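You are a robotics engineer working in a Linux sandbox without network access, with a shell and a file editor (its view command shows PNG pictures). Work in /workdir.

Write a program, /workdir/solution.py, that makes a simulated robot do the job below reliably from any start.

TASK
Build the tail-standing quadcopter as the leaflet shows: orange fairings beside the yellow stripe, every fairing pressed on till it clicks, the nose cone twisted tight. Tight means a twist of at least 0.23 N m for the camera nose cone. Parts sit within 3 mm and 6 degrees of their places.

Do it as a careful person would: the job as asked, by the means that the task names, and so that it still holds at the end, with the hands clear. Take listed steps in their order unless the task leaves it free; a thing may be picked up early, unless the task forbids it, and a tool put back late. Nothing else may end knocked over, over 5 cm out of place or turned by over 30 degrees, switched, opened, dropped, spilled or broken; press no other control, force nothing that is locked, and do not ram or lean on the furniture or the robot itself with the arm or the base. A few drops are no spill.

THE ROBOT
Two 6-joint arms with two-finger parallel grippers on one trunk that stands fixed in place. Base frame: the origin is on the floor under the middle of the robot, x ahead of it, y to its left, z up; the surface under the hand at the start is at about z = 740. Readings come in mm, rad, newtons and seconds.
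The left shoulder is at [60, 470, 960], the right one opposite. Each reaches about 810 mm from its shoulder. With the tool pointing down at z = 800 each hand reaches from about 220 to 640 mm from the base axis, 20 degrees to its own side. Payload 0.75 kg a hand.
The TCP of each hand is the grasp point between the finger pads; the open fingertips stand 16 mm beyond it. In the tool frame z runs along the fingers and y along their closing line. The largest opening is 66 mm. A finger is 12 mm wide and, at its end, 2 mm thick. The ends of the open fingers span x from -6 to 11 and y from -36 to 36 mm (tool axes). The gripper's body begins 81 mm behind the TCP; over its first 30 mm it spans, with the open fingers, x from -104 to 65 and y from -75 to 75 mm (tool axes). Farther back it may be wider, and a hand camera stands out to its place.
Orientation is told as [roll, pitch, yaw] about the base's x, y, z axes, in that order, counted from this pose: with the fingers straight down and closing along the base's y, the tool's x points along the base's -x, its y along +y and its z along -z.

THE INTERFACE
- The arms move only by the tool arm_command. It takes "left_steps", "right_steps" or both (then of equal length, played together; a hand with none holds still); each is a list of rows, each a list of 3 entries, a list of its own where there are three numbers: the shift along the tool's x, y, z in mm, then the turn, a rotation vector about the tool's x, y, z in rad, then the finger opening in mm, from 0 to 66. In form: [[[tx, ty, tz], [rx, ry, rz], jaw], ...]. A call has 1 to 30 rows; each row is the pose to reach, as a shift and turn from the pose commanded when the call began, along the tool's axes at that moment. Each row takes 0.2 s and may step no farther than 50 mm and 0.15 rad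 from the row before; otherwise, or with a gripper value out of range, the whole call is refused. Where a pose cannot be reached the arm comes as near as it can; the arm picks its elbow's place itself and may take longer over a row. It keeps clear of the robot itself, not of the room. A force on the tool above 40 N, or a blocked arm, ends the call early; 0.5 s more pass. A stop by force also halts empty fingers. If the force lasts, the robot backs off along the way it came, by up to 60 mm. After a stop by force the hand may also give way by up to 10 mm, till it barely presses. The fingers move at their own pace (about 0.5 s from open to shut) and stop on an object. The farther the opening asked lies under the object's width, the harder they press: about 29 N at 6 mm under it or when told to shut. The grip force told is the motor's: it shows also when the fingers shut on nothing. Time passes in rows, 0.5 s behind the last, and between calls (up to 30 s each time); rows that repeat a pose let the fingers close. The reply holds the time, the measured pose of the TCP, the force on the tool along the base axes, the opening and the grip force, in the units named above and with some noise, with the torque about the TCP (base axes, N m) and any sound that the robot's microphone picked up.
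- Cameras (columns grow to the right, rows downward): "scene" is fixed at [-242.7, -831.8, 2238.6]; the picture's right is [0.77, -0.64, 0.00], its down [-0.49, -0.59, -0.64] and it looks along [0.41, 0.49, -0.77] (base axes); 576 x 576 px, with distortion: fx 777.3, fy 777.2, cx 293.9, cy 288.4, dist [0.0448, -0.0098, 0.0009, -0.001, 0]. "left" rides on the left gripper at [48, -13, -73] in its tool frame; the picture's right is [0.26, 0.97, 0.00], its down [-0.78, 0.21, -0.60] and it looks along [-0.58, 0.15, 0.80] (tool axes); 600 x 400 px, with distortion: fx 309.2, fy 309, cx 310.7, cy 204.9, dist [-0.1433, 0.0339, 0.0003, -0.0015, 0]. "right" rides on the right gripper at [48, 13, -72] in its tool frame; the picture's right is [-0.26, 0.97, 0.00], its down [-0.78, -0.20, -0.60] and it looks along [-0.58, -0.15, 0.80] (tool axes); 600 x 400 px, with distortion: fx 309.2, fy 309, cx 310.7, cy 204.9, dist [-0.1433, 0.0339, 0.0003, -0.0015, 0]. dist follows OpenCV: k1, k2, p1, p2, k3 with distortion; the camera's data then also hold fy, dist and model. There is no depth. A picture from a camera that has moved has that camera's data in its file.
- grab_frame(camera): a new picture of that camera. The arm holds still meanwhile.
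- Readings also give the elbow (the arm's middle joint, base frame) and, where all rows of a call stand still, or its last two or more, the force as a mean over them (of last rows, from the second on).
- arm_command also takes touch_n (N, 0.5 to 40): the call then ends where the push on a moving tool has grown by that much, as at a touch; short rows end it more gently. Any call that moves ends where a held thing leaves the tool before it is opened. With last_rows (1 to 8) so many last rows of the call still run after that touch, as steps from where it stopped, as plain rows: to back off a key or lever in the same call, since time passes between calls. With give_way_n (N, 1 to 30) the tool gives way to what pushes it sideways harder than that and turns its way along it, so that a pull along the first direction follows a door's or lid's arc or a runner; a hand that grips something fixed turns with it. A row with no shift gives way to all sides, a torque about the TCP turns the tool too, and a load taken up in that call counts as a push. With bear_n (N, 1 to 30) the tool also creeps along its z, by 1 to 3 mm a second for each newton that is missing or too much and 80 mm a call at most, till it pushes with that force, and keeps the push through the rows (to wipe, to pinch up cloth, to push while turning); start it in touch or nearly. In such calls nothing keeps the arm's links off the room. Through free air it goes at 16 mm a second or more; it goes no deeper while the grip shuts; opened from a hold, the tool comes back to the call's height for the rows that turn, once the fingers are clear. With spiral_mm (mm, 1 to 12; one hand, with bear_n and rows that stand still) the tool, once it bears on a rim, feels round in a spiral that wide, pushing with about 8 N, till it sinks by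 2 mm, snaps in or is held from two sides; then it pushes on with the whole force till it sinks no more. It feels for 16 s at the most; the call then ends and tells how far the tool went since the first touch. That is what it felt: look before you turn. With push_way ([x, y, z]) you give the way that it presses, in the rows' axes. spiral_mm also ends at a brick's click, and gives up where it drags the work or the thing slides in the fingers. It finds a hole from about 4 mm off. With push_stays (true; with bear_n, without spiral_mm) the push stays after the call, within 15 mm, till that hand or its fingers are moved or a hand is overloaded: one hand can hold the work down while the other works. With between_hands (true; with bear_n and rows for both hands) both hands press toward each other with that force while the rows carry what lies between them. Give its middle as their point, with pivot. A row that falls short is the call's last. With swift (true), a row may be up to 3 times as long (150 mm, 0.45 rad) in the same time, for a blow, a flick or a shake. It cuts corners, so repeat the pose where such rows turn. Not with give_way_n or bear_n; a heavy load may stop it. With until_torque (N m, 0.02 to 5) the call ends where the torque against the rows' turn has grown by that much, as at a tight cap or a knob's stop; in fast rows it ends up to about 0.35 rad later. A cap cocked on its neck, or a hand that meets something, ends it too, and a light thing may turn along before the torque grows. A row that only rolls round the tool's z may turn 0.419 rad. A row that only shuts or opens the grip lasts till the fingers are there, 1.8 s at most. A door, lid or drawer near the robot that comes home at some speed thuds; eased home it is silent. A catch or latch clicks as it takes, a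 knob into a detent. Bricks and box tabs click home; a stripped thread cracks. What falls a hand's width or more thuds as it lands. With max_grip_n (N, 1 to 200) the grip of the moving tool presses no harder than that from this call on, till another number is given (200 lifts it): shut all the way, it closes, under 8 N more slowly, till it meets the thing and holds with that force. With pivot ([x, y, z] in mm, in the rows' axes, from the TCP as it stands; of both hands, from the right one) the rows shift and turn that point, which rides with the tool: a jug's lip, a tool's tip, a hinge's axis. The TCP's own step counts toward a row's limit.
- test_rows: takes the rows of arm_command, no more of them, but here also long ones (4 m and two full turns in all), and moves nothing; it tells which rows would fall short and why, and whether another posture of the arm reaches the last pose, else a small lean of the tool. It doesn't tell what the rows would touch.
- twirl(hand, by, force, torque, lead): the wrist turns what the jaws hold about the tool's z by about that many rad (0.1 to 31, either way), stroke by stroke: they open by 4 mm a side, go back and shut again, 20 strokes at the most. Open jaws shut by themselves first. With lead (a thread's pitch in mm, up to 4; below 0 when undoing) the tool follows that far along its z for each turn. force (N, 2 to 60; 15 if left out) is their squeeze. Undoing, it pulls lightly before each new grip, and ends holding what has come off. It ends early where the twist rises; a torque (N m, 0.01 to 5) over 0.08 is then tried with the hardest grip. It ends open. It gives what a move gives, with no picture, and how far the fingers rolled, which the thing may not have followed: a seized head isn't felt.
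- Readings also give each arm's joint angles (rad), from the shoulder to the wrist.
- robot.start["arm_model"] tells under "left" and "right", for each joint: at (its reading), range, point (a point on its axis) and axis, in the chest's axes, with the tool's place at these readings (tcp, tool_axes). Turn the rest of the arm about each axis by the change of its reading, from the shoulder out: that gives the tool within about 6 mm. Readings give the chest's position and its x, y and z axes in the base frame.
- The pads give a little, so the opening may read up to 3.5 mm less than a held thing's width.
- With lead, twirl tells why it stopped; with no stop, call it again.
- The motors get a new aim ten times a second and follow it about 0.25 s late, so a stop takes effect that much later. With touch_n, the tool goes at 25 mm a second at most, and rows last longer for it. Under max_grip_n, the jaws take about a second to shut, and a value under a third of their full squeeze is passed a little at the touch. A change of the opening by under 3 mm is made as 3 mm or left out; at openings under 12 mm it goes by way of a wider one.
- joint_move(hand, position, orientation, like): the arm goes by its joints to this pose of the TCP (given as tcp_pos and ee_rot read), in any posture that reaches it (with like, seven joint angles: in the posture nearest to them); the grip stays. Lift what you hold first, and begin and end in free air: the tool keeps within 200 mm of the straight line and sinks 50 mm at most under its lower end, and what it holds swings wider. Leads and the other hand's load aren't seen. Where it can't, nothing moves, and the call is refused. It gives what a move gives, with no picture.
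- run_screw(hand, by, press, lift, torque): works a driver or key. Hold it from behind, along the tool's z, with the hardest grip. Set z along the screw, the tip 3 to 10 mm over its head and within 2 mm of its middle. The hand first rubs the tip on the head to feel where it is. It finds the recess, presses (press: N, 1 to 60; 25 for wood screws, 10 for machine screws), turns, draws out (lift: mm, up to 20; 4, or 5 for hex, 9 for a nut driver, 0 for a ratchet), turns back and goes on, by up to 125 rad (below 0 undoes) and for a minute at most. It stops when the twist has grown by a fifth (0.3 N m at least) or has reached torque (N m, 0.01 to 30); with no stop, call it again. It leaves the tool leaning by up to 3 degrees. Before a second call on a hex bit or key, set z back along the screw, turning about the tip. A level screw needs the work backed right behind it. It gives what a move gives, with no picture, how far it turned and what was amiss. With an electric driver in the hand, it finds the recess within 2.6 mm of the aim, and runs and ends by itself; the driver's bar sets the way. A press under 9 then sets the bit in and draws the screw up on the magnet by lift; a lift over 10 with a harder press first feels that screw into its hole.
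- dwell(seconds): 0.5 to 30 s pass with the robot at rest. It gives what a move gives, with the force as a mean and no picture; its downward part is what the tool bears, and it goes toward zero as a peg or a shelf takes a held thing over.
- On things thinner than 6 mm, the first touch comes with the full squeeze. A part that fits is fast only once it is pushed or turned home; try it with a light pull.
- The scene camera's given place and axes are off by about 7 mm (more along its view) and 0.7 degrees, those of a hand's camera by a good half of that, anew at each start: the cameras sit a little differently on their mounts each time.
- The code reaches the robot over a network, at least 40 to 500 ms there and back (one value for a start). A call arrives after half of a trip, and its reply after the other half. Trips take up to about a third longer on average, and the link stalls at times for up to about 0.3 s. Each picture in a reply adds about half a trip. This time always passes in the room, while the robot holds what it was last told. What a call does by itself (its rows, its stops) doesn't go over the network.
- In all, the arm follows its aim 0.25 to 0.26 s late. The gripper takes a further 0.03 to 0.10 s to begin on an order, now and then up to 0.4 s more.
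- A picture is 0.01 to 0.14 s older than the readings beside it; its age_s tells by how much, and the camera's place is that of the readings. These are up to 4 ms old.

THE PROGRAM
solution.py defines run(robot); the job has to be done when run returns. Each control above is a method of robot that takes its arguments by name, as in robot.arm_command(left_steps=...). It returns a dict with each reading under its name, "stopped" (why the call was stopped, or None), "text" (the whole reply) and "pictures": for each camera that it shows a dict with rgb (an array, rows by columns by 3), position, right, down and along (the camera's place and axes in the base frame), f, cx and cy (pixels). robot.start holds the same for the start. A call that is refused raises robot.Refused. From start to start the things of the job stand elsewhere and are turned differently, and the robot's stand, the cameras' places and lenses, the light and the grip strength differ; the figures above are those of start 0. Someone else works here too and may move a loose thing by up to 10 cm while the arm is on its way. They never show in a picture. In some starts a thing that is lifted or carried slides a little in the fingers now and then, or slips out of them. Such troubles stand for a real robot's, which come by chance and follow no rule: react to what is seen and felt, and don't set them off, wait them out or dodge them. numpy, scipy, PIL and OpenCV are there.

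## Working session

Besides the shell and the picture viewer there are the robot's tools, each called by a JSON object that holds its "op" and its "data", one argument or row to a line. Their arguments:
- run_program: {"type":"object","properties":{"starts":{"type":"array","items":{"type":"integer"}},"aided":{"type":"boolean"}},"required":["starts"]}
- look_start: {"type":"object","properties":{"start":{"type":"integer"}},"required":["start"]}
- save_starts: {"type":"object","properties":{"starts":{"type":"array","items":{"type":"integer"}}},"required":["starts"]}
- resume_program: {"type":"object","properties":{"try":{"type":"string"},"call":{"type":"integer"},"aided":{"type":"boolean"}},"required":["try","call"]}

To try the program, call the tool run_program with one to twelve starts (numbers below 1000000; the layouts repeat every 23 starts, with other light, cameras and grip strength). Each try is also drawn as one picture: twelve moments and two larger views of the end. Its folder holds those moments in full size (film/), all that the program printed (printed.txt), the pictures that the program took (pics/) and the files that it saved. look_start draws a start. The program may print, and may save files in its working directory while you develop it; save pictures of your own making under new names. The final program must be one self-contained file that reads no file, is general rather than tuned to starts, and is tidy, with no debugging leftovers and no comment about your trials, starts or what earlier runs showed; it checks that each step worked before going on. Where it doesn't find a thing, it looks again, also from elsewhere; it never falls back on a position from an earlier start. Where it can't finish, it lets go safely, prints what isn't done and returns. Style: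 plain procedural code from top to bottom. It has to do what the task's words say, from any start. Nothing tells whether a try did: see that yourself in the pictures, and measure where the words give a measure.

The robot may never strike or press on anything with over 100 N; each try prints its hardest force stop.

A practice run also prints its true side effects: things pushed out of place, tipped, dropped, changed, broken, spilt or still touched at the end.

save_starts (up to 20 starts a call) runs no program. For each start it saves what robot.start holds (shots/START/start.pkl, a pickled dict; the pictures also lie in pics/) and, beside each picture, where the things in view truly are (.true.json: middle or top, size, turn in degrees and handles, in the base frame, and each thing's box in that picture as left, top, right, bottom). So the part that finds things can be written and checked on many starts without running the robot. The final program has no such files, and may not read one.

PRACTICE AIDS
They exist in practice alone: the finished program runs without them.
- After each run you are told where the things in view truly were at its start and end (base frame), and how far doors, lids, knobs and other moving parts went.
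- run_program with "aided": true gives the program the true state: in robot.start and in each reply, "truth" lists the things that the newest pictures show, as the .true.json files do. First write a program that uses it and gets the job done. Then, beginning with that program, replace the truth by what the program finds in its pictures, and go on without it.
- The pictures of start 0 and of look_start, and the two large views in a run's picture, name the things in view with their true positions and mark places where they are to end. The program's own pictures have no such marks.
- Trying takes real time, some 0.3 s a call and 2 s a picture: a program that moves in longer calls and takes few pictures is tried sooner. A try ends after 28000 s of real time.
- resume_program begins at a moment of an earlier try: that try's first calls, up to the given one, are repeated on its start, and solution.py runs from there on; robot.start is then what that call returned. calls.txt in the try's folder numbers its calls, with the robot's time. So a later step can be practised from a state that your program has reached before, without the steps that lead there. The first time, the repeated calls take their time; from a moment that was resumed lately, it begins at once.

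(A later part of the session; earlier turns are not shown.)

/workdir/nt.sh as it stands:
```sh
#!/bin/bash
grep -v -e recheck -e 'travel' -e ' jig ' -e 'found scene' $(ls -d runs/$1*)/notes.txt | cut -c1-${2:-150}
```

```bash
cd /workdir; cat src/task.py
```

```text
# ---------------------------------------------------------------- taking and fitting one part

def holding(hand):
    held = arms[hand]['held']
    return bool(held) and 0.6 * held['grasp']['width'] < arms[hand]['width'] < held['grasp']['width'] + 4


def slid_poses(view, shape, grip, others):
    """The few best fitting poses, in the tool's frame, that a part may have slid to between the fingers."""
    poses = [pose(TIP, Ry(tilt)) @ pose(-TIP) @ grip for tilt in np.arange(-1.5, 1.51, 0.05)]
    return scan(view, shape, poses, np.array([(x, 0, z) for x in range(-18, 19) for z in range(-18, 19)]), others)


def outdoes(fit, rival):
    """Whether a fit is so much better than its rival that it is to be believed; the farther off it lies, the better it must be."""
    off = gap(fit['T'], rival['T'])
    near = np.linalg.norm(off[:3]) < 2.5 and np.linalg.norm(off[3:]) < 0.06
    return fit['count'] > (1.2 if near else 1.5) * rival['count'] + 10 and (near or fit['share'] > 0.42)


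def regard_held(hand):
    """Measure how the held part sits in the fingers. Gives the picture."""
    view, thing, tool = look(hand), arms[hand]['held'], tool_pose(hand)
    shape, grip = KINDS[thing['kind']]['shape'], thing['grip']
    local = dict(view, T=inv(tool) @ view['T'])
    others = [(body, inv(tool) @ T) for body, T in bodies_but(thing)]
    spread = spread_about(TIP, grip, [1.5, 0.6, 1.5, 0.015, 0.05, 0.015])
    best = match(local, shape, grip, spread, others, (9, 7, 5, 4, 3, 2, 1.5))
    if best['share'] < 0.85 * thing['clear']:
        slid = [match(local, shape, start, spread, others, (6, 4, 3, 2, 1.5)) for start in slid_poses(local, shape, grip, others)]
        best = max([best] + [fit for fit in slid if outdoes(fit, best)], key=lambda fit: fit['count'] * fit['share'])
    note('held', thing['kind'], gap(inv(grip) @ best['T'], pose()), best['share'], best['count'])
    if best['share'] > 0.3:
        thing.update(grip=best['T'], T=tool @ best['T'], clear=max(best['share'], 0.9 * thing['clear']))
    return view


def withdraw(hand):
    start = tool_pose(hand)
    for _ in range(2):
        if glide(hand, backed(start, LOOK_BACK), 15.0):
            break


def let_go(hand, opening):
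    """Open the fingers and draw them back."""
    relax(hand)
    arms[hand]['held'] = None
    set_jaw(hand, opening)
    withdraw(hand)


def give_up_lost(hand):
    """The part has left the fingers: get clear and look for it."""
    thing, spot = arms[hand]['held'], tool_pose(hand)[:3, 3]
    note('LOST', thing['kind'], spot)
    let_go(hand, thing['grasp']['openings'][1])
    forget(thing)
    observe(look(hand))
    seek(thing['kind'], spot)


def sighted(hand, thing):
    """Take a picture of the thing that the hand is about to grip. Tells whether it was measured in it."""
    view = look(hand)
    if thing['seat'] is None or thing['seat'][0] == 'stand':
        for loose in things_of('stand') if thing['seat'] else [thing]:
            loose['clarity'] = 0.0
        observe(view)
    if thing['seat'] and remeasure(view, thing) is False and not thing['done']:
        forget(thing)
    if not is_known(thing) or thing['seen_in'] != view['number']:
        return False
    if thing['seat'] is None:
        reconsider(view, thing)
    if thing['kind'] == 'cone' and not thing['done'] and not is_lying(thing['T']):
        face_cone(view, thing)
    return True


def grasp_pose(thing, grasp):
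    return (levelled(thing['T']) if thing['seat'] else thing['T']) @ grasp['T']


def approach(hand, thing, grasp, opening):
    """Bring the open fingers around a part, looking at it twice on the way. Tells whether they got there."""
    planned = thing['T']
    q = joints_for(hand, backed(grasp_pose(thing, grasp), LOOK_BACK), 603.0)
    arms[hand]['jaw'] = 66.0
    if q is None or not (take_turn(hand) and travel(hand, q)):
        return False
    for distance in (40, 0):
        if not (sighted(hand, thing) or (distance == 0 and is_known(thing))):
            note('not sighted', thing['kind'])
            break
        goal, moved = grasp_pose(thing, grasp), gap(thing['T'], planned)
        cost = station_cost(hand, goal, 8, opening, grasp['width'], surroundings(thing), slack=1.5)
        if np.linalg.norm(moved[:3]) > 25 or np.linalg.norm(moved[3:]) > 0.35 or cost == np.inf:
            note('replan', thing['kind'], moved, cost)
            break
        arms[hand]['jaw'] = opening
        if not glide(hand, backed(goal, distance) if distance else raised(goal, 5)):
            break
        if not distance and hover(hand, goal, TIP, lambda miss, k: np.abs(miss).max() < 1.1 + 0.2 * k, 5, 5.0):
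            return True
    withdraw(hand)
    return False


def squeezed(grip, kind, point):
    """A part's pose in the tool's frame after the shutting fingers have centred it and squared its flat faces."""
    if kind in ('wing', 'battery'):
        face = grip[:3, np.abs(grip[1, :2]).argmax()]
        grip = pose(TIP, turn(np.cross(face * np.sign(face[1]), [0, 1, 0]))) @ pose(-TIP) @ grip
    return pose((0, -apply(grip, point)[1], 0)) @ grip


def pick(move):
    """Grip a part and lift it clear. Tells whether it is held."""
    hand, thing, grasp = move['hand'], move['thing'], move['grasp']
    depth = depth_of(thing)
    if not approach(hand, thing, grasp, move['opening']):
        return False
    grip = squeezed(inv(tool_pose(hand)) @ thing['T'], thing['kind'], grasp['point'])
    set_jaw(hand, 0)
    note('gripped', thing['kind'], hand, arms[hand]['width'], world['reply'][hand + '_grasp_force'])
    if abs(arms[hand]['width'] - grasp['width']) > 4:
        let_go(hand, move['opening'])
        observe(look(hand))
        return False
    thing.update(grasp=grasp, grip=grip, seat=('hand', hand), clear=0.7, done=False)
    arms[hand]['held'] = thing
    glide(hand, raised(tool_pose(hand), depth + 22), 5.0)
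    if holding(hand):
        regard_held(hand)
    return holding(hand)


def tool_for(hand, seat, spin, height):
    """The tool pose that puts the held part at a height above its place in a seat, turned about its own axis by spin."""
    return raised(seat_pose(seat) @ pose(R=Rz(spin)), height) @ inv(arms[hand]['held']['grip'])


def foot_of(hand):
    thing = arms[hand]['held']
    return apply(tool_pose(hand) @ thing['grip'], FEET[thing['kind']])


def foot_offset(hand, seat):
    """From the place of the held part's foot in the seat to where it is."""
    return foot_of(hand) - apply(seat_pose(seat), FEET[arms[hand]['held']['kind']])


def regard_seat(hand, seat):
    """Measure the held part and, in the same picture, what it is to go into. Gives the picture."""
    view = regard_held(hand)
    if seat[0] in ('slot', 'bay', 'nose'):
        remeasure_fuselage(view)
    elif seat[0] in BEARERS:
        remeasure(view, bearer_of(seat))
    else:
        observe(view)
    return view


def station_for(hand, seat, solids):
    """Cost, turn and opening for placing the held part as it now sits in the fingers."""
    thing, (rim, _, free) = arms[hand]['held'], SEATS[seat[0]]
    grasp = dict(thing['grasp'], T=inv(thing['grip']))
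    return best_station(hand, thing['kind'], raised(seat_pose(seat), free), grasp, rim - free + 6, solids, 0.3, 0.7)


def placeable(hand, seat, spin, opening):
    thing, (rim, _, free) = arms[hand]['held'], SEATS[seat[0]]
    solids = surroundings(thing)
    if seat[0] == 'table' and gaps(balls_in(KINDS[thing['kind']]['shape'], seat_pose(seat)), solids).min() < 10:
        return False
    return station_cost(hand, tool_for(hand, seat, spin, free), rim - free + 3, opening, arms[hand]['width'], solids, slack=2.0) < np.inf


def come_over(hand, seat):
    """Carry the held part to where the camera sees it over a seat. Gives the turn and the opening for placing it, or None."""
    for _ in range(3):
        cost, spin, opening = station_for(hand, seat, surroundings(arms[hand]['held']))
        if cost == np.inf:
            note('no station')
            return None
        q = joints_for(hand, within_reach(hand, backed(tool_for(hand, seat, spin, CLEAR_HEIGHTS[seat[0]]), 42)), 603.0)
        if q is None or not travel(hand, q) or not holding(hand):
            return None
        regard_seat(hand, seat)
        if not seat_exists(seat):
            return None
        if placeable(hand, seat, spin, opening):
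            return spin, opening
        note('not placeable')
    return None


def rise_clear(hand, seat):
    """Lift the held part straight up, as far as it is lower than where it may be moved sideways over a seat."""
    lack = CLEAR_HEIGHTS[seat[0]] - foot_offset(hand, seat)[2]
    return lack < 0 or glide(hand, raised(tool_pose(hand), lack), 4.0)


def descend(hand, seat, height, step):
    """Lower the held part step by step to a height above its place. Gives how far it lags if it is held up, else 0."""
    expected = foot_offset(hand, seat)[2]
    while foot_offset(hand, seat)[2] > height + 0.7:
        depth = min(step, foot_offset(hand, seat)[2] - height + 1)
        expected -= depth
        if not ease(hand, (0, 0, -depth)):
            break
        if foot_offset(hand, seat)[2] - expected > 4.5:
            return foot_offset(hand, seat)[2] - expected
    return 0.0


def lined_up(miss, tries):
    """Whether a foot that hovers over a seat is well aimed at it, has dipped into it already, or is held up above it."""
    return miss[2] < -5 or (np.hypot(*miss[:2]) < 0.45 + 0.06 * tries and miss[2] < 3) or (miss[2] > 6 and tries > 0)


def enter(hand, seat, spin, opening):
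    """Bring the held part's foot into the mouth of a seat, trying around if it lands on the rim. Tells whether it is in.

    A fairing all but touches the wing's tip, so it comes down a little farther out."""
    thing = arms[hand]['held']
    rim, inside, _ = SEATS[seat[0]]
    outward, rise = (3.5, 6.0) if seat[0] == 'cap' else (0.0, 10.0)
    shy = pose(outward * unit((seat_pose(seat) - world['fuselage'])[:3, 3] * [1, 1, 0]))
    spot, high = 0, True
    world['entered'].add(seat)
    for _ in range(10):
        if high and not (rise_clear(hand, seat) and glide(hand, shy @ tool_for(hand, seat, spin, CLEAR_HEIGHTS[seat[0]]))):
            return False
        aside = 0.5 * np.sqrt(spot) * np.array([np.cos(2.4 * spot), np.sin(2.4 * spot), 0])
        goal = pose(aside) @ tool_for(hand, seat, spin, rim + 3)
        if glide(hand, raised(shy @ goal if high else goal, rise - 1)):
            if hover(hand, goal, apply(thing['grip'], FEET[thing['kind']]), lined_up, 8, rise):
                descend(hand, seat, inside - 1, 8.0)
        if not holding(hand):
            return False
        regard_seat(hand, seat)
        if not seat_exists(seat):
            return False
        miss = foot_offset(hand, seat)
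        note('probe', seat, spot, miss @ seat_pose(seat)[:3, :3], world['reply'][hand + '_wrist_force'])
        if miss[2] < inside and np.hypot(*miss[:2]) < (5 if seat[0] in ('ring', 'stand') else 3):
            return True
        spot, high = spot + (np.hypot(*(miss - aside)[:2]) < 0.9), miss[2] > rim + 6
        glide(hand, raised(tool_pose(hand), max(rim + 4 - miss[2], 3)), 4.0)
        if not placeable(hand, seat, spin, opening):
            note('not placeable')
            break
    return False


def centre_ring(hand, seat):
    """A wing has play in its slot, and a motor passes between the jig's posts only with the ring brought to their middle.

    A ring that is far out catches beside a post, so the motor draws it across on a rising way. Tells whether the way is free."""
    across = world['jig'][:3, :3] @ Rz(world['stripe'] + DIAGONALS[seat[1]])[:, 1]

    def way_to_middle():
        return (world['jig'][:3, 3] - foot_of(hand)) @ across * across

    for tries in range(6):
        off = np.linalg.norm(way_to_middle())
        note('ring off', -way_to_middle() @ across, foot_offset(hand, seat)[2])
        if off < 1.3 or foot_offset(hand, seat)[2] > SEATS['ring'][0] - 1:
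            break
        if off < 3.2:
            ease(hand, way_to_middle())
        else:
            for height, share in ((12, 0), (19 + min(tries, 3), 1), (13, 1)):
                glide(hand, pose(share * way_to_middle() + [0, 0, height - foot_offset(hand, seat)[2]]) @ tool_pose(hand), 2.0)
                note('   drawn', -way_to_middle() @ across, foot_offset(hand, seat)[2])
        regard_held(hand)
    wing = bearer_of(seat)
    wing['T'] = turned(wing['T'], bearing(apply(inv(wing['T']), foot_of(hand))))
    return np.linalg.norm(way_to_middle()) < 2.8 or foot_offset(hand, seat)[2] < 8


def lead_down(hand, seat, opening):
    """Lead the part on down, a wing or the battery as far as the fingers have good room. Tells whether it may be let go."""
    arm, free = arms[hand], SEATS[seat[0]][2]
    solids, home = surroundings(arm['held']), raised(tool_pose(hand), -foot_offset(hand, seat)[2])
    height = free
    if seat[0] in ('slot', 'bay'):
        limit = station_cost(hand, raised(home, free), 0, opening, arm['width'], solids) + 0.5
        while height > 4 and station_cost(hand, raised(home, height - 8), 0, opening, arm['width'], solids) < limit:
            height -= 4
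    for _ in range(3):
        if seat[0] == 'ring' and not centre_ring(hand, seat):
            break
        lag = descend(hand, seat, height, 12.0)
        if foot_offset(hand, seat)[2] < free + 2.5:
            return True
        note('held up', foot_offset(hand, seat), lag)
        if not (lag and holding(hand) and ease(hand, (0, 0, lag))):
            break
    return False


def has_snapped():
    return 'snap' in world['heard'] or 'click' in world['heard']


def press(hand):
    """Push the held fairing down, ever harder, till it is heard to snap on. Tells whether it did."""
    base, point = arms[hand]['aim'].copy(), arms[hand]['held']['grip'][:3, 3]
    for force in (12, 18, 23, 28, 32):
        if has_snapped() or not bear(hand, force, point, base):
            break
        note('press', force, world['heard'][:30], world['reply'][hand + '_wrist_force'])
    relax(hand)
    return has_snapped()


def insert(hand, seat, spin, opening):
    """Bring the held part as far into a seat as the hand is to take it, starting afresh if it sticks. Tells whether it is there."""
    for _ in range(3):
        if not enter(hand, seat, spin, opening):
            break
        if lead_down(hand, seat, opening) and (seat[0] != 'cap' or press(hand)):
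            return True
        if not (holding(hand) and rise_clear(hand, seat)):
            break
        regard_seat(hand, seat)
        if not (seat_exists(seat) and placeable(hand, seat, spin, opening)):
            break
    return False


def set_down(hand, seat, spin, opening):
    """Stand or lay the held part on the table and look how it came to rest."""
    thing = arms[hand]['held']
    if not (glide(hand, tool_for(hand, seat, spin, 15)) and glide(hand, tool_for(hand, seat, spin, 4), 3.0)
            and ease(hand, (0, 0, -foot_offset(hand, seat)[2] - 2))):
        return False
    thing.update(T=tool_pose(hand) @ thing['grip'] @ pose(R=Rz(-spin)), seat=None)
    thing['T'] = flattened(thing)
    let_go(hand, opening)
    observe(look(hand))
    return True


def fit_in(hand, seat, spin, opening):
    """Put the held part into a seat, let go and check that it is home."""
    thing = arms[hand]['held']
    world['heard'] = ''
    if not insert(hand, seat, spin, opening):
        if holding(hand) and seat_exists(seat):
            rise_clear(hand, seat)
        return False
    note('release', seat, foot_offset(hand, seat))
    thing.update(T=raised(seat_pose(seat) @ pose(R=Rz(spin)), 3 * (seat[0] == 'nose')), seat=seat)
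    let_go(hand, opening)
    view = inspect(hand, thing, look(hand))
    if view and thing['kind'] == 'cone' and not face_cone(view, thing):
        find_lens(thing)
    thing['done'] = seat[0] == 'cap' or is_home(thing)
    if view is None and seat[0] != 'cap':
        forget(thing)
        seek(thing['kind'], seat_pose(seat)[:3, 3])
    note('fitted', seat, view is not None, thing['done'], gap(thing['T'], seat_pose(seat)))
    return True


def place(hand, seat):
    """Carry the held part to a seat and leave it there. Tells whether it was let go."""
    station = come_over(hand, seat)
    return station is not None and (set_down if seat[0] == 'table' else fit_in)(hand, seat, *station)


def set_aside(hand):
    """Put the held part in the nearest free place: upright or, failing that, as it hangs in the fingers."""
    thing, tool = arms[hand]['held'], tool_pose(hand)
    solids, best = surroundings(thing), (np.inf, None)
    for rest in (None, resting(KINDS[thing['kind']]['shape'], (tool @ thing['grip'])[2, :3])):
        for stop, cost in stopovers(thing['kind'], rest, solids):
            cost += np.linalg.norm((seat_pose(stop) - tool)[:3, 3]) / 300
            if cost < best[0]:
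                best = min(best, (cost + station_for(hand, stop, solids)[0], stop), key=lambda entry: entry[0])
        if best[1]:
            note('set aside', best[1], best[0])
            place(hand, best[1])
            return


def carry_out(move):
    """Make one move. Whatever goes wrong, the hand ends empty and the list of things is up to date."""
    hand, thing = move['hand'], move['thing']
    note('MOVE', thing['kind'], hand, move['seat'], move['cost'], np.degrees(np.arccos(-move['grasp']['T'][2, 2])), thing['T'][:3, 3])
    if not (pick(move) and place(hand, move['seat'])):
        thing['misses'].append(move['hold'])
    for slack in SLACKS:
        if holding(hand):
            world['slack'] = max(world['slack'], slack)
            set_aside(hand)
    if arms[hand]['held']:
        give_up_lost(hand)


# ---------------------------------------------------------------- twisting the nose cone

TIGHT_TWIST, SURE_TWIST, THREAD_DROP, CONE_WIDTH = 0.45, 0.72, 2.0, 54.5
CLOCKWISE, ANTICLOCKWISE = -1, 1


def plan_stroke(cone, way):
    """The hand, first grasp and length of the best stroke that the cone can be given this way round, or None."""
    solids, step, best = surroundings(cone), np.pi / 36, (-np.inf, None)
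    for hand, lean in itertools.product(HANDS, (33, 40, 46, 52)):
        outward = bearing(cone['T'][:3, 3] - arms[hand]['shoulder']) - bearing(cone['T'][:3, 0])
        grasps = pinch((0, 0, 19), outward + way * np.arange(-14, 15) * step, [lean], CONE_WIDTH, (66, 66))
        costs = [station_cost(hand, grasp_pose(cone, grasp), 10, 66, CONE_WIDTH, solids) for grasp in grasps]
        for first, count in itertools.product(range(17), range(4, 13)):
            worth = 0.5 * count - max(costs[first:first + count + 1])
            if worth > best[0]:
                best = worth, (hand, grasps[first], count * step)
    return best[1]


def turn_cone(hand, cone, way, length):
    """Shut the fingers on the cone and turn it till it resists. Gives the greatest twist that was felt.

    The thread takes only while the cone rests on it, so a clockwise turn is aimed a little too low."""
    set_jaw(hand, 0)
    start, axis, twist = tool_pose(hand), cone['T'][:3, 3], 0.0
    low = axis - [0, 0, 4 * (way == CLOCKWISE)]
    angles = way * np.arange(0.04, length, 0.04)
    path = [joints_for(hand, pose(low + [0, 0, THREAD_DROP * angle], Rz(angle)) @ pose(-axis) @ start, 604.5) for angle in angles]
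    aims = aims_for(hand, list(itertools.takewhile(lambda q: q is not None, path)), arms[hand]['q'])
    while aims and twist < SURE_TWIST and abs(arms[hand]['width'] - CONE_WIDTH) < 4:
        count = 1 if twist > TIGHT_TWIST else 2
        if not play(hand, aims[:count], hold=2):
            break
        aims, twist = aims[count:], max(twist, world['reply'][hand + '_moment'][2])
        note('twist', np.degrees(gap(tool_pose(hand), start)[5]), world['reply'][hand + '_moment'][2], world['heard'][:30])
    cone['T'] = turned(cone['T'], gap(tool_pose(hand), start)[5])
    let_go(hand, 66)
    return twist


def lens_bearing(cone):
    """How far the cone's lens is turned from the stripe."""
    return bearing((inv(world['fuselage']) @ cone['T'])[:3, 0])


def stroke(cone, way, longest=FULL):
    """Give the cone one stroke and look at it. Gives the twist that was felt, or 0 if the cone isn't seen in its seat."""
    plan = daring(plan_stroke, cone, way)
    if plan is None:
        return 0.0
    hand, grasp, length = plan
    if not approach(hand, cone, grasp, 66):
        return 0.0
    twist = turn_cone(hand, cone, way, min(length, longest))
    view = inspect(hand, cone, look(hand))
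    note('stroke', hand, twist, np.degrees(lens_bearing(cone)), cone['T'][2, 3] - world['jig'][2, 3])
    return twist if view else 0.0


def tighten(cone):
    """Twist the cone stroke by stroke till it stops against a twist well over the one that is asked. Tells whether it did."""
    for _ in range(8):
        before = cone['T']
        twist = stroke(cone, CLOCKWISE)
        if twist > SURE_TWIST or (twist > TIGHT_TWIST and abs(gap(cone['T'], before)[5]) < 0.1):
            return True
    return False


def is_askew(cone):
    """Whether the tightened cone's lens is seen to have ended beside the stripe instead of over it."""
    return abs(lens_bearing(cone)) > 0.09 and find_lens(cone) and abs(lens_bearing(cone)) > 0.09


def loosen(cone):
    """Turn the cone back till it is seen to be off its thread, so that it can be set on afresh."""
    off_thread = lens_bearing(cone) + QUARTER_TURN + 0.2
    for _ in range(4):
        stroke(cone, ANTICLOCKWISE, off_thread + 0.15 - lens_bearing(cone))
        if find_lens(cone) and lens_bearing(cone) > off_thread:
            cone['done'] = False
            return


# ---------------------------------------------------------------- the job

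MOST_MISSES = 8


def daring(plan, *things):
    """The move that a plan gives with the usual room around the hand or, failing that, with less."""
    for slack in SLACKS:
        world['slack'] = slack
        move = plan(*things)
        if move:
            return move
    world['slack'] = 0.0
    return None


def make_room():
    """Before anything is built, set the parts in the open that the quadcopter would shut in."""
    for _ in range(8):
        world['slack'] = 0.0
        thing = shut_in_part()
        move = thing and daring(plan_clearing, thing)
        if not move:
            return
        carry_out(move)


def open_steps():
    return [(kind, seat) for kind, seat in steps() if not (thing_at(*seat) and thing_at(*seat)['done'])]


def plan_filling(things, seat):
    kind = things[0]['kind']
    placing = placings(kind, seat, holds_for(kind, 'standing'), surroundings(thing_at(*seat)), 0.3)
    return placing and (plan_move(things, seat, placing) or plan_clearing(things[0]))


def plan_step(kind, seat):
    """The next move toward filling a seat, or None. Parts that have fallen over are stood up first."""
    for thing in loose_parts():
        move = is_lying(thing['T']) and len(thing['misses']) < MOST_MISSES and daring(plan_clearing, thing)
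        if move:
            return move
    filled_seats = [earlier for _, earlier in steps()[:steps().index((kind, seat))]]
    spare = [thing for thing in things_of(kind) if thing['seat'] not in filled_seats and not is_lying(thing['T'])]
    spare = [thing for thing in spare if thing['seat'] == seat] or spare
    spare = [thing for thing in spare if len(thing['misses']) < MOST_MISSES]
    near = [thing for thing in loose_parts() if np.linalg.norm((thing['T'] - seat_pose(seat))[:2, 3]) < 150]
    return spare and (daring(plan_filling, spare, seat) or cheapest_move(map(plan_clearing, near)))


def advance(kind, seat):
    """Make one move toward filling a seat. Tells whether there is hope for it."""
    move = plan_step(kind, seat)
    if move:
        carry_out(move)
        return True
    lacking = missing(kind)
    seek(kind, world['jig'][:3, 3])
    return missing(kind) < lacking


def fill_seats():
    """Do the leaflet's steps in their order. Tells whether every part is in its place."""
    for _ in range(70):
        if not (open_steps() and advance(*open_steps()[0])):
            break
        stage()
    return not open_steps()


def build():
    """Fit all parts and tighten the nose cone. Gives a list of what isn't done."""
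    stage()
    make_room()
    for tries_left in (2, 1, 0):
        if not fill_seats():
            return ['%s in %s %d' % (kind, *seat) for kind, seat in open_steps()] + ['nose cone twisted tight']
        cone = thing_at('nose', 0)
        if not tighten(cone):
            return ['nose cone twisted tight']
        if not is_askew(cone):
            return []
        if tries_left:
            loosen(cone)
    return ["nose cone's lens over the stripe"]


def run(robot):
    undone = build() if get_ready(robot) else ['the whole job, as the jig with the fuselage was not found']
    for hand in HANDS:
        park(hand)
    print('Not done: ' + '; '.join(undone) if undone else 'The quadcopter is built.')
```

```bash
cd /workdir; pkill -f memlog; for p in $(ps -eo pid,ppid,cmd | grep "sleep 30" | grep -v grep | awk '{print $2}'); do ps -o pid,cmd -p $p; kill $p; done; ./nt.sh 043_start198 | grep -n "MOVE cone" ; ./nt.sh 043_start198 | awk '/MOVE cone/{f=1} f' | head -90
```

```text
  PID CMD
 4117 bash /dev/fd/3
342:745 MOVE cone right (nose,0) 0.23 33.00 [672.8 -282.0 740.3]
346:749 MOVE cone right (nose,0) 1.31 46.00 [673.5 -282.8 739.8]
745 MOVE cone right (nose,0) 0.23 33.00 [672.8 -282.0 740.3]
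747 lens True -29.64 0.97
747 replan cone [0.6 -0.9 -0.5 -0.00 0.00 -0.7] inf
749 CP 1 open 1413.00
749 MOVE cone right (nose,0) 1.31 46.00 [673.5 -282.8 739.8]
751 lens True -29.92 1.00
753 lens True -29.86 0.97
756 hover 2 [0.7 -0.6 0.17]
757 gripped cone right 55.00 33.00
759 held cone [-0.3 0.19 0.06 0.00 0.01 0.00] 0.72 128.77
762 held cone [-0.4 0.05 -0.12 0.00 0.01 -0.00] 0.75 133.91
762 fuselage [-0.09 -0.09 0.3] 0.70 137.16
768 hover 4 [-0.4 -0.14 -2.2]
771 held cone [-0.23 -0.07 -0.05 -0.00 0.01 0.01] 0.75 134.35
771 fuselage [0.25 0.4 0.4] 0.70 66.03
771 probe (nose,0) 0 [-0.5 0.06 3.1] [6.0 4.3 5.4]
771 release (nose,0) [-0.06 -0.5 3.1]
775 seated cone (nose,0) [-0.7 -0.5 2.4 0.02] 0.78 0.96 0.80
775 lens True 91.59 0.99
775 fitted (nose,0) True True [-0.7 -0.6 2.4 -0.00 -0.00 0.02]
776 CP 0 open 1459.20
779 seated cone (nose,0) [-0.7 -0.7 2.9 -0.01] 0.56 0.98 0.83
781 seated cone (nose,0) [-2.0 0.6 2.5 -0.03] 0.68 0.91 0.85
787 hover 5 [-0.4 -1.1 1.1]
789 twist -4.45 0.17 
790 twist -9.18 0.18 
791 twist -13.74 0.13 
792 twist -18.18 0.14 
793 twist -22.96 0.06 
794 twist -27.52 0.05 
795 twist -32.05 0.07 
796 twist -36.51 0.12 
797 twist -40.96 0.12 
798 twist -45.79 0.14 
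799 twist -50.01 0.16 
800 twist -55.02 0.18 
801 twist -59.49 0.11 
805 seated cone (nose,0) [-1.0 0.6 1.7 -1.0] 0.64 0.91 0.84
805 stroke left 0.18 31.33 133.02
807 seated cone (nose,0) [-0.9 -0.5 2.7 -1.1] 0.57 0.91 0.82
809 seated cone (nose,0) [-0.7 -0.7 1.5 -1.0] 0.56 0.96 0.81
812 hover 2 [1.2 -0.6 -1.3]
814 twist -4.12 0.18 
815 twist -8.84 0.19 
816 twist -13.69 0.19 
817 twist -18.22 0.17 
818 twist -22.76 0.22 
819 twist -27.26 0.22 
820 twist -32.07 0.30 
821 twist -36.32 0.29 
822 twist -40.66 0.38 
823 twist -45.20 0.39 
824 twist -49.35 0.89 
828 seated cone (nose,0) [-0.4 -1.1 0.06 -1.8] 0.57 0.98 0.78
828 stroke left 0.89 -14.58 131.42
830 seated cone (nose,0) [-0.24 -0.24 -0.6 -1.8] 0.51 0.93 0.76
830 lens True -15.23 0.96
832 seated cone (nose,0) [-0.3 -0.5 -0.18 -1.8] 0.57 0.91 0.79
834 seated cone (nose,0) [-0.3 -0.16 -0.05 -1.8] 0.55 0.97 0.80
838 hover 3 [-0.09 -0.3 -0.00]
840 twist 4.00 -0.38 
841 twist 9.02 -0.36 
842 twist 13.36 -0.33 
843 twist 18.11 -0.25 
844 twist 22.55 -0.24 
845 twist 27.41 -0.10 
846 twist 31.93 -0.10 
847 twist 36.71 -0.16 
848 twist 40.87 -0.16 
849 twist 45.50 -0.15 
850 twist 50.24 -0.19 
851 twist 54.92 -0.20 
852 twist 59.45 -0.13 
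856 seated cone (nose,0) [-1.7 -0.5 1.1 -0.7] 0.55 0.92 0.83
856 stroke left 0.00 49.10 132.49
859 seated cone (nose,0) [-0.5 -1.0 1.5 -0.8] 0.80 0.87 0.82
859 lens True 43.53 0.96
862 seated cone (nose,0) [-0.4 -1.0 1.5 -0.8] 0.74 0.91 0.84
864 seated cone (nose,0) [-0.6 -0.5 1.8 -0.8] 0.82 0.99 0.84
867 hover 2 [0.06 0.7 -0.16]
869 twist 4.41 -0.12 
870 twist 9.21 -0.12 
871 twist 13.67 -0.15 
872 twist 18.18 -0.17 
873 twist 22.81 -0.10 
874 twist 27.42 -0.13 
875 twist 32.00 -0.08 
876 twist 36.40 -0.13 
877 twist 41.17 -0.13 
878 twist 45.80 -0.12 
```

```bash
cd /workdir; cat q25.py; cat q24.py; cat q23.py; python3 q25.py 043; ls runs/ | tail -30; ls runs/043_start198 | head -20
```

```text
from dv import *
for run in sorted(os.path.basename(d) for a in sys.argv[1:] for d in glob.glob('runs/'+a+'*') if os.path.exists(d+'/log.pkl')):
    lines=[l.split() for l in open('runs/%s/notes.txt'%run)]
    S=[l for l in lines if l[1]=='stroke']
    if not S: continue
    N=[int(l[0]) for l in lines if l[1]=='twist' and int(l[0])<int(S[0][0])]; h=S[0][2]
    e=[e for e in load(run) if e['n']<N[0]][-1]; use(e); world.update(copy.deepcopy(e['after'])[0]); cone=things_of('cone')[0]
    C={c['n']:c for c in calls(run)}; out=[]
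    for n in range(N[0]-2,N[0]+6):
        take_readings(C[n]['r']); T=tool_pose(h)
        if n==N[0]-2: grip=inv(T)@cone['T']
        G=T@grip; d=gap(G,cone['T']); out.append('%4.1f/%3.1f/%3.1f'%(d[2],np.hypot(*d[:2]),np.degrees(np.hypot(*d[3:5]))))
    print(run,h[0],'%.1f'%(cone['T'][2,3]-world['jig'][2,3]),' '.join(out),S[-1][4])
from dv import *
ims=[]
for run in sys.argv[1:]:
    L=load(run)
    for e in L[-4:]:
        v=view_of(e); world.update(copy.deepcopy(e['after'])[0] if 'after' in e else {})
        cone=things_of('cone')[0]
        if 'after' not in e: cone['T']=turned(seat_pose(('nose',0)),-np.pi/2)
        a=np.degrees(bearing(cone['T'][:3,0])); ok=face_cone(v,cone); b=np.degrees(bearing(cone['T'][:3,0]))
        remeasure_fuselage(v)
        print(run,e['n'],e['cam'],'%.1f'%a,ok,'%.1f'%b,'facing %.2f'%facing(v['T'][:3,3],cone['T']),'fus %.1f'%np.degrees(bearing(world['fuselage'][:3,0])),'jig %.1f'%np.degrees(bearing(world['jig'][:3,0])))
        p=apply(cone['T'],[0,0,25]); w=min(110*sharpness(v,pose(p)),399)
        ims.append(cv2.resize(overlay(v,[(CONE,cone['T']),(FUSELAGE,world['fuselage'])],3,(p,w,w),0.5),(300,300),interpolation=cv2.INTER_AREA))
mont(ims,'v/a.png',4)
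from dv import *
import pickle
for run in sys.argv[1:]:
    C=calls(run); N={int(l.split()[0]):l.split()[2] for l in open('runs/%s/notes.txt'%run) if l.split()[1]=='twist'}
    S=[l.split() for l in open('runs/%s/notes.txt'%run) if l.split()[1]=='stroke']
    print(run)
    for c in C:
        if c['n'] in N or c['n']+1 in N or c['n']+2 in N:
            h=next(s[2] for s in S if int(s[0])>c['n']); r=c['r']
            print(c['n'],h[0],N.get(c['n'],'')[:4].rjust(5),'z %.1f'%r[h+'_tcp_pos'][2],'F',r[h+'_wrist_force'],'M',r[h+'_moment'],r[h+'_gripper_width'],r['text'].partition('heard')[2][:30])
043_start185 r 134.1  0.0/0.0/0.0 -0.2/0.3/0.0 -0.2/1.0/0.4 -0.6/0.9/0.4 -0.7/0.9/0.5 -0.8/1.1/0.4 -1.0/1.1/0.5 -1.2/1.3/0.2 -0.87
043_start187 r 133.9  0.0/0.0/0.0 -0.1/0.3/0.1 -0.4/0.5/0.2 -0.4/0.4/0.3 -0.5/0.6/0.5 -0.7/0.5/0.3 -1.1/0.8/0.5 -1.2/0.6/0.4 -0.71
043_start193 l 134.0 -0.0/0.0/0.0 -0.3/0.4/0.3 -0.3/1.7/0.6 -0.4/1.4/0.7 -0.4/1.1/0.9 -0.7/1.3/0.5 -1.1/1.0/0.7 -1.2/0.8/0.7 -2.61
043_start195 r 134.1  0.0/0.0/0.0 -0.2/0.5/0.2 -0.5/0.7/0.7 -0.6/0.7/0.6 -0.7/0.6/0.6 -0.8/0.5/0.5 -1.0/0.5/0.7 -0.9/0.6/0.6 8.20
043_start196 l 134.1  0.0/0.0/0.0 -0.3/0.4/0.1 -0.5/0.7/0.4 -0.6/0.5/0.3 -0.6/0.8/0.2 -0.8/0.8/0.5 -0.8/0.6/0.5 -1.0/0.9/0.6 1.81
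043_start198 l 133.8  0.0/0.0/0.0 -0.8/0.8/0.5 -0.8/1.0/0.8 -0.6/1.2/1.0 -0.9/1.7/0.9 -0.7/1.7/0.7 -0.7/2.0/0.7 -0.8/2.4/0.9 33.52
043_start200 l 134.3  0.0/0.0/0.0 -0.1/0.6/0.1  0.0/0.8/0.4 -0.3/1.1/0.7 -0.3/1.1/0.6 -0.5/1.1/0.5 -0.7/1.2/0.5 -0.9/1.4/0.6 -1.72
043_start201 r 134.1  0.0/0.0/0.0 -0.1/0.4/0.2 -0.3/1.4/0.6 -0.4/1.7/0.5 -0.6/1.5/0.6 -0.8/1.2/0.7 -0.9/1.6/0.7 -1.1/1.5/0.7 -1.56
043_start202 r 133.8  0.0/0.0/0.0 -0.3/0.7/0.4 -0.4/0.8/0.8 -0.5/1.2/0.8 -0.6/1.3/0.9 -0.6/1.5/0.8 -0.8/1.6/0.9 -1.0/1.5/0.9 -9.12
043_start203 r 134.0  0.0/0.0/0.0 -0.2/0.7/0.0 -0.2/0.9/0.4 -0.5/1.0/0.2 -0.6/1.0/0.4 -0.7/0.8/0.3 -0.8/1.1/0.3 -0.8/1.0/0.3 -1.95
040_start150
040_start151
040_start153
040_start155
040_start159
041_start138
041_start141
041_start145
042_start162
042_start164
042_start166
042_start167
042_start168
042_start169
042_start170
042_start172
042_start173
042_start175
042_start177
042_start178
043_start185
043_start187
043_start193
043_start195
043_start196
043_start198
043_start200
043_start201
043_start202
043_start203
calls.pkl
calls.txt
cp_104.pkl
cp_132.pkl
cp_154.pkl
cp_174.pkl
cp_203.pkl
cp_306.pkl
cp_336.pkl
cp_359.pkl
cp_394.pkl
cp_421.pkl
cp_445.pkl
cp_474.pkl
cp_507.pkl
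cp_51.pkl
cp_527.pkl
cp_558.pkl
cp_587.pkl
cp_619.pkl
```

```bash
cd /workdir; cat src/watch.py
```

```text
# ---------------------------------------------------------------- keeping track of things

def rest_of(thing):
    return max(KINDS[thing['kind']]['rests'], key=lambda rest: rest[2, :3] @ thing['T'][2, :3])


def flattened(thing):
    """A thing's pose, put back on the table's level."""
    level = levelled(thing['T'] @ inv(rest_of(thing)))
    level[2, 3] = world['jig'][2, 3]
    return level @ rest_of(thing)


def motors_on_stand():
    return [thing for thing in things_of('motor') if thing['seat'] and thing['seat'][0] == 'stand']


def fits(fit):
    return fit['share'] > 0.3 and fit['colour'] > 0.4 and fit['share'] + fit['colour'] > 1.05


def shifts_within(reach):
    return np.array(list(itertools.product(range(-reach, reach + 1), range(-reach, reach + 1), (-1.2, 0, 1.2))))


def measure_loose(view, thing, others):
    """The best fit of a thing on the table at or near its known pose; lettering and shadows make for false fits nearby."""
    kind, shape, T = thing['kind'], KINDS[thing['kind']]['shape'], flattened(thing)
    fit = measure(view, kind, T, others)
    if fit['share'] > 0.7 or sharpness(view, T) < 0.7 or kind == 'leaflet':
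        return fit
    spins = np.arange(-0.4, 0.41, 0.05) if kind in ('battery', 'wing') or is_lying(T) else [0]
    starts = scan(view, shape, [turned(T, spin, middle_of(shape)) for spin in spins], shifts_within(12), others)
    return max([fit] + [measure(view, kind, start, others, 1.5, 0.04) for start in starts], key=evidence)


def recheck(view, thing):
    """Measure a thing on the table anew if the picture is clear enough for that, and forget it if it isn't there."""
    kind, others = thing['kind'], bodies_but(thing)
    pixels, shown = showing(view, KINDS[kind]['shape'], thing['T'], others)
    if shown < (0.6 if kind == 'leaflet' else 0.3) or sharpness(view, thing['T']) < 0.3:
        return
    clear = clarity(view, thing['T'], shown)
    gone = shown > 0.5 and colour_share(view, kind, pixels) < 0.2
    if clear > 0.6 * min(thing['clarity'], 1.0):
        fit = measure_loose(view, thing, others)
        note('recheck', kind, gap(fit['T'], thing['T'])[[0, 1, 2, 5]], clear, fit['share'], fit['colour'], shown)
        gone = not fits(fit) and (gone or (clear > 0.3 and (shown > 0.6 or fit['colour'] < 0.3)))
        if fits(fit):
            thing.update(T=fit['T'], seen_in=view['number'], fit=fit, clarity=clear)
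            for motor in motors_on_stand() if kind == 'stand' else ():
                motor['T'] = seat_pose(motor['seat'])
    if gone:
        note('gone', kind, thing['T'][:3, 3], clear)
        forget(thing, *(motors_on_stand() if kind == 'stand' else ()))


def reconsider(view, thing):
    """A thing whose edges fit poorly may have fallen over, and a fallen fairing is much like a standing one:
    take the pose that fits clearly better, if there is one."""
    doubtful = thing['fit']['share'] < 0.6 or KINDS[thing['kind']]['shape'] is FAIRING
    fit = best_guess(view, thing['kind'], bodies_but(thing)) if doubtful else None
    if fit and np.linalg.norm((fit['T'] - thing['T'])[:2, 3]) < 90 and evidence(fit) > 1.25 * evidence(thing['fit']) + 10:
        note('reconsidered', thing['kind'], gap(fit['T'], thing['T']))
        thing.update(T=fit['T'], fit=fit)


def facing(eye, T):
    """How squarely the lens of a cone at T is seen from a place."""
    lens = T @ LENS
    return unit(eye - lens[:3, 3]) @ lens[:3, 2]


def lens_roughness(view, detail, T, others):
    """The picture's detail where the lens of a cone at T would be, or nan where that can't be seen face on."""
    points = apply(T @ LENS, [(r * np.cos(a + r), r * np.sin(a + r), 0.3) for r in (1.5, 3.5, 5.5, 7) for a in np.arange(12) * np.pi / 6])
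    pixels = pixels_of(view, points)
    seen = in_picture(view, pixels) & ~hidden(points, view['T'][:3, 3], others)
    if facing(view['T'][:3, 3], T) < 0.62 or seen.mean() < 0.8:
        return np.nan
    return np.median(sample(detail, pixels[None, seen]))


def face_cone(view, cone):
    """Only its lens, the one rough spot on the smooth dome, tells how the cone is turned. Tells whether it was seen face on."""
    others, scale, light = bodies_but(cone), sharpness(view, cone['T'] @ LENS), np.log(view['rgb'].mean(2) + 4)
    detail = np.abs(cv2.GaussianBlur(light, (0, 0), 0.7 * scale) - cv2.GaussianBlur(light, (0, 0), 1.6 * scale))
    poses = [turned(cone['T'], angle) for angle in np.arange(60) * np.pi / 30]
    rough = np.array([lens_roughness(view, detail, T, others) for T in poses])
    seen = (rough > 0.048).any()
    if seen or rough[0] < 0.03:
        starts = (np.nanargmax(rough) + np.arange(-6, 7)) % 60 if seen else np.flatnonzero(np.isnan(rough))[::2]
        starts = [k for k in starts if not rough[k] < 0.6 * np.nanmax(rough)]
        cone['T'] = max((measure(view, 'cone', poses[k], others, 0.5, 0.1) for k in starts), key=evidence)['T']
    note('lens', seen, np.degrees(bearing(cone['T'][:3, 0])), facing(view['T'][:3, 3], cone['T']))
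    return seen and facing(view['T'][:3, 3], cone['T']) > 0.8


def measure_seated(view, kind, seat, T, others):
    """The best fit of a part in a seat: near T, swung as far as a wing's play allows, or as high as it may have stuck."""
    shift, spin = dict(slot=(0.5, 0.025), bay=(0.6, 0.02), nose=(0.8, 0.2), stand=(2.0, 0)).get(seat[0], (1.5, 0))
    best = measure(view, kind, T, others, shift, spin, 1.0)
    for swing in np.arange(-0.09, 0.1, 0.03) if seat[0] == 'slot' else ():
        fit = measure(view, kind, turned(seat_pose(seat), swing), others, shift, spin, 1.0)
        if fit['count'] > 1.1 * best['count'] + 3:
            best = fit
    if seat[0] == 'stand' and best['share'] < 0.6:
        best = max([best] + [measure(view, kind, start, others, 1.5, 0, 1.0) for start in scan(view, MOTOR, [T], shifts_within(8), others)], key=evidence)
    for height in np.arange(4, SEATS[seat[0]][0] + 2, 4) if best['share'] < 0.6 else ():
        fit = measure(view, kind, raised(seat_pose(seat), height), others, shift, spin, 2.0)
        if fit['share'] > best['share'] + 0.15 and fit['count'] > best['count']:
            best = fit
    note('seated', kind, seat, gap(best['T'], seat_pose(seat))[[0, 1, 2, 5]], best['share'], best['colour'], best['shown'])
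    return best


def least_shown(kind):
    """How much of a seated part must show for it to be judged; motors and the battery are mostly sunk in their seats."""
    return dict(motor=0.15, battery=0.12).get(kind, 0.3)


def is_home(thing):
    off = gap(thing['T'], seat_pose(thing['seat']))
    return off[2] < 4.5 and abs(off[5]) < 0.07 if thing['kind'] == 'cone' else off[2] < 2


def remeasure(view, thing):
    """Measure a seated part anew. Tells whether it is there, or gives None if the picture can't tell."""
    others = bodies_but(thing)
    if showing(view, KINDS[thing['kind']]['shape'], thing['T'], others)[1] < least_shown(thing['kind']):
        return None
    fit = measure_seated(view, thing['kind'], thing['seat'], thing['T'], others)
    there = fit['share'] > 0.38 and (fits(fit) or fit['share'] > 0.6)
    if there:
        thing.update(T=fit['T'], seen_in=view['number'])
    return there


def remeasure_fuselage(view):
    """The fuselage has a little play in the jig, so its place is taken anew from every close picture."""
    guess = nudged(world['fuselage'], 0.3 * gap(world['jig'] @ pose(R=Rz(world['stripe'])), world['fuselage']))
    top = np.eye(6)
    top[:3, 3:] = np.cross([0, 0, FUSELAGE_TOP], np.eye(3)).T
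    spread = top @ np.diag([0.5, 0.5, 0.25, 0.001, 0.001, 0.01]) ** 2 @ top.T
    fit = match(view, FUSELAGE, guess, spread, bodies_but(), (4, 3, 2, 1.5))
    note('fuselage', apply(fit['T'], [0, 0, FUSELAGE_TOP]) - apply(world['jig'], [0, 0, FUSELAGE_TOP]), fit['share'], fit['count'])
    if fit['share'] > 0.5 and fit['count'] > 60:
        world['fuselage'] = fit['T']


def discover_seated(view, kind, seat):
    """Add the part that the picture shows in a seat that was thought to be empty, if there is one."""
    T, others = seat_pose(seat), bodies_but()
    if sharpness(view, T) > 0.8 and showing(view, KINDS[kind]['shape'], T, others)[1] > 1.6 * least_shown(kind):
        fit = measure_seated(view, kind, seat, T, others)
        if fit['share'] > 0.45 and (kind == 'motor' or fit['colour'] > 0.7):
            thing = add_thing(kind, fit['T'], seat)
            thing['done'] = seat[0] in ('slot', 'ring', 'bay') and is_home(thing)


def observe(view):
    """Bring the list of things up to date with a picture."""
    for thing in sorted(world['things'], key=lambda thing: -sharpness(view, thing['T'])):
        if thing['seat'] is None and (view['camera'] in HANDS or thing['clarity'] < 0.3):
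            recheck(view, thing)
    for kind in list(KINDS)[1:]:
        for seat in vacant_seats(kind):
            if missing(kind) and (seat[0] == 'stand' or seat in world['entered']):
                discover_seated(view, kind, seat)
        while missing(kind) and discover(view, kind):
            pass


def take_turn(hand):
    """Get the other arm out of the way."""
    return park(other(hand))


def outlooks(point, distance, hands, shape=None, T=None, others=()):
    """Postures from which a hand's camera sees a point, or the body around it: the easy and unhindered ones first."""
    solids, found = surroundings(), []
    for hand in hands:
        outward = bearing(point - arms[hand]['shoulder'])
        for swing, dip in itertools.product((0, -0.45, 0.45, -0.9, 0.9), (1.05, 0.85, 0.65, 0.45)):
            tool = viewpoint(hand, point, outward + swing, dip, distance)
            q = joints_for(hand, tool, 598.0)
            if q is not None and tool[2, 3] > world['jig'][2, 3] + 90:
                points = point[None] if shape is None else apply(T, shape['stuffing'][::5])
                blocked = hidden(points, (tool @ camera_mount(hand))[:3, 3], bodies_but() if shape is None else others).mean()
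                cost = strain(q) + 3 * crowding(hand, q, 66, solids) + 5 * blocked + (dip - 0.85) ** 2 + 0.3 * swing ** 2
                if cost < np.inf:
                    found.append((cost + 1.0 * (hand != hands[0]), hand, q))
    return [entry[1:] for entry in sorted(found, key=lambda entry: entry[0])]


def look_from(hand, q):
    """A picture from this posture with the fingers out of the way, or None."""
    if not arms[hand]['held']:
        arms[hand]['jaw'] = 66.0
    return look(hand) if take_turn(hand) and travel(hand, q) else None


def nearest_hands(point):
    return sorted(HANDS, key=lambda hand: np.linalg.norm(point - arms[hand]['shoulder']))


def look_over(point, distance=330.0, choice=0):
    """Look at a place on the table with the nearer hand, and note what is there."""
    found = outlooks(np.array([point[0], point[1], world['jig'][2, 3] + 20]), distance, nearest_hands(np.r_[point[:2], 0]))
    view = look_from(*found[choice % len(found)]) if found else None
    if view:
        observe(view)


def hints(kind):
    """Places at which the scene camera, with both arms out of the way, shows something like a thing of this kind."""
    if not (park('left') and park('right')):
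        return []
    view, places = look('scene'), []
    observe(view)
    for _, T in search(view, kind, KINDS[kind]['rests'], bodies_but()) if missing(kind) else ():
        place = apply(T, middle_of(KINDS[kind]['shape']))
        if all(np.linalg.norm(place - known) > 70 for known in places):
            places.append(place)
    return places[:3]


def seek(kind, near):
    """Look for the missing things of a kind: near a place, where the scene camera hints at them, and then all over the table."""
    places = sorted(itertools.product((350, 530, 700), range(-450, 451, 180)), key=lambda place: np.linalg.norm(near[:2] - place))
    if missing(kind):
        look_over(near, 250.0)
    hinted = hints(kind) if missing(kind) else []
    stops = [(place, 230.0, choice) for choice in (0, 5) for place in hinted] + [(near, 230.0, 5)]
    for stop in stops + [(place, 330.0, 0) for place in places] + [(place, 240.0, 6) for place in places]:
        if missing(kind):
            look_over(*stop)


def inspect(hand, thing, view):
    """The picture in which a seated part is found: this one or, if it leaves doubt, one from a better place. Else None."""
    if remeasure(view, thing):
        return view
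    shape = KINDS[thing['kind']]['shape']
    middle = apply(thing['T'], middle_of(shape))
    for hand, q in outlooks(middle, 180.0, (hand, other(hand)), shape, thing['T'], bodies_but(thing))[:7:3]:
        view = look_from(hand, q)
        if view and remeasure(view, thing):
            return view
    return None


def find_lens(cone):
    """Look at the seated cone from one side after another till its lens is seen face on. Tells whether it was."""
    found = outlooks(apply(cone['T'], middle_of(CONE)), 190.0, HANDS, CONE, cone['T'], bodies_but(cone))
    for _ in range(min(3, len(found))):
        square = [facing((tool_at(hand, q) @ camera_mount(hand))[:3, 3], cone['T']) for hand, q in found]
        view = look_from(*found.pop(np.argmax(np.minimum(square, 0.9))))
        if view and remeasure(view, cone) and face_cone(view, cone):
            return True
    return False


# ---------------------------------------------------------------- getting ready

def find_jig():
    """The jig as the scene camera shows it, with both arms out of the way."""
    for _ in range(3):
        view = look('scene')
        for score, T in search(view, 'jig', KINDS['jig']['rests'], [])[:2]:
            fit = max((measure(view, 'jig', T @ pose(R=Rz(yaw)), (), 5.0, 0.1) for yaw in np.arange(-3, 4) * np.pi / 14),
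                      key=lambda fit: fit['count'])
            note('scene jig', fit['T'][:3, 3], bearing(fit['T'][:3, 0]), score, fit['share'])
            if score > 0.4 and fit['share'] > 0.35:
                world['first_jig'] = world['jig'] = pose([*fit['T'][:2, 3], TABLE_HEIGHT], levelled(fit['T'])[:3, :3])
                world['spread'] = np.diag(np.r_[ARM_ERRORS, ARM_ERRORS, 15, 15, 3, 0.06] ** 2)
                observe(view)
                return True
    return False


def stripe_votes(view):
    """For each quarter turn of the fuselage, how well the picture shows the yellow stripe where it would then be."""
    votes = []
    for k in range(4):
        points = apply(world['jig'] @ pose(R=Rz(k * QUARTER_TURN)), [(-28.5, y, z) for y in (-3, 3) for z in range(76, 123, 5)])
        pixels = pixels_of(view, points)
        seen = pixels[in_picture(view, pixels) & ~hidden(points, view['T'][:3, 3], [(JIG, world['jig'])], 0.4)].round().astype(int)
        votes.append((2 * tints(view)['yellow'][seen[:, 1], seen[:, 0]] - 1).sum())
    return np.array(votes)


def learn_arm(hand):
    """Look at the jig from the postures that tell most about this arm's errors. Gives the votes for the stripe, or None."""
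    tried, votes = [], []
    solids = surroundings()
    while len(votes) < 8 and len(tried) < 14:
        target = world['jig'][:3, 3] + [0, 0, 100]
        outward, best = bearing(target - arms[hand]['shoulder']), (-np.inf,)
        choices = ((-0.8, -0.4, 0, 0.4, 0.8), (0.45, 0.7, 0.95), (190, 240), (-1.2, -0.6, 0, 0.6, 1.2))
        for choice in itertools.product(*choices if votes else ((0, -0.3, 0.3), (0.7, 0.9), (240, 290), (0,))):
            tool = viewpoint(hand, target, outward + choice[0], *choice[1:])
            q = joints_for(hand, tool, 595.0)
            if q is not None and choice not in tried and q[4] > 0.25 and tool[2, 3] > target[2] + 75:
                gain = np.linalg.slogdet(jig_spread(hand, q))[1] if votes else 0
                if gain > best[0] and gaps(balls_of(hand, q, 66), solids).min() > 25:
                    best = gain, choice, q
        if len(best) == 1:
            break
        tried.append(best[1])
        view = look_from(hand, best[2])
        if view and sight_jig(view):
            votes.append(stripe_votes(view))
    return np.sum(votes, 0) if len(votes) >= 5 else None


def get_ready(robot):
    """Find the jig, learn both arms' errors on it, and find the parts. Tells whether the work can begin."""
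    begin(robot)
    for hand in HANDS:
        arms[hand]['rest'] = rest_posture(hand, np.array(robot.start['pictures']['scene']['position']))
        drive(hand, [arms[hand]['q'] - [0, 0.15, 0, 0, 0, 0], arms[hand]['rest']])
    if not find_jig():
        return False
    votes = np.zeros(4)
    for hand in HANDS[::-1]:
        seen = learn_arm(hand)
        if seen is None:
            return False
        votes += seen
        side = np.sign(arms[hand]['shoulder'][1])
        for x, y in ((600, 130), (430, 200), (560, 350)):
            look_over((x, side * y))
    note('stripe', votes)
    world['stripe'] = votes.argmax() * QUARTER_TURN
    world['fuselage'] = world['jig'] @ pose(R=Rz(world['stripe']))
    world['ready'] = True
    for kind in list(KINDS)[1:]:
        seek(kind, (things_of('stand')[0]['T'] if kind == 'motor' and things_of('stand') else world['jig'])[:3, 3])
    return True
```

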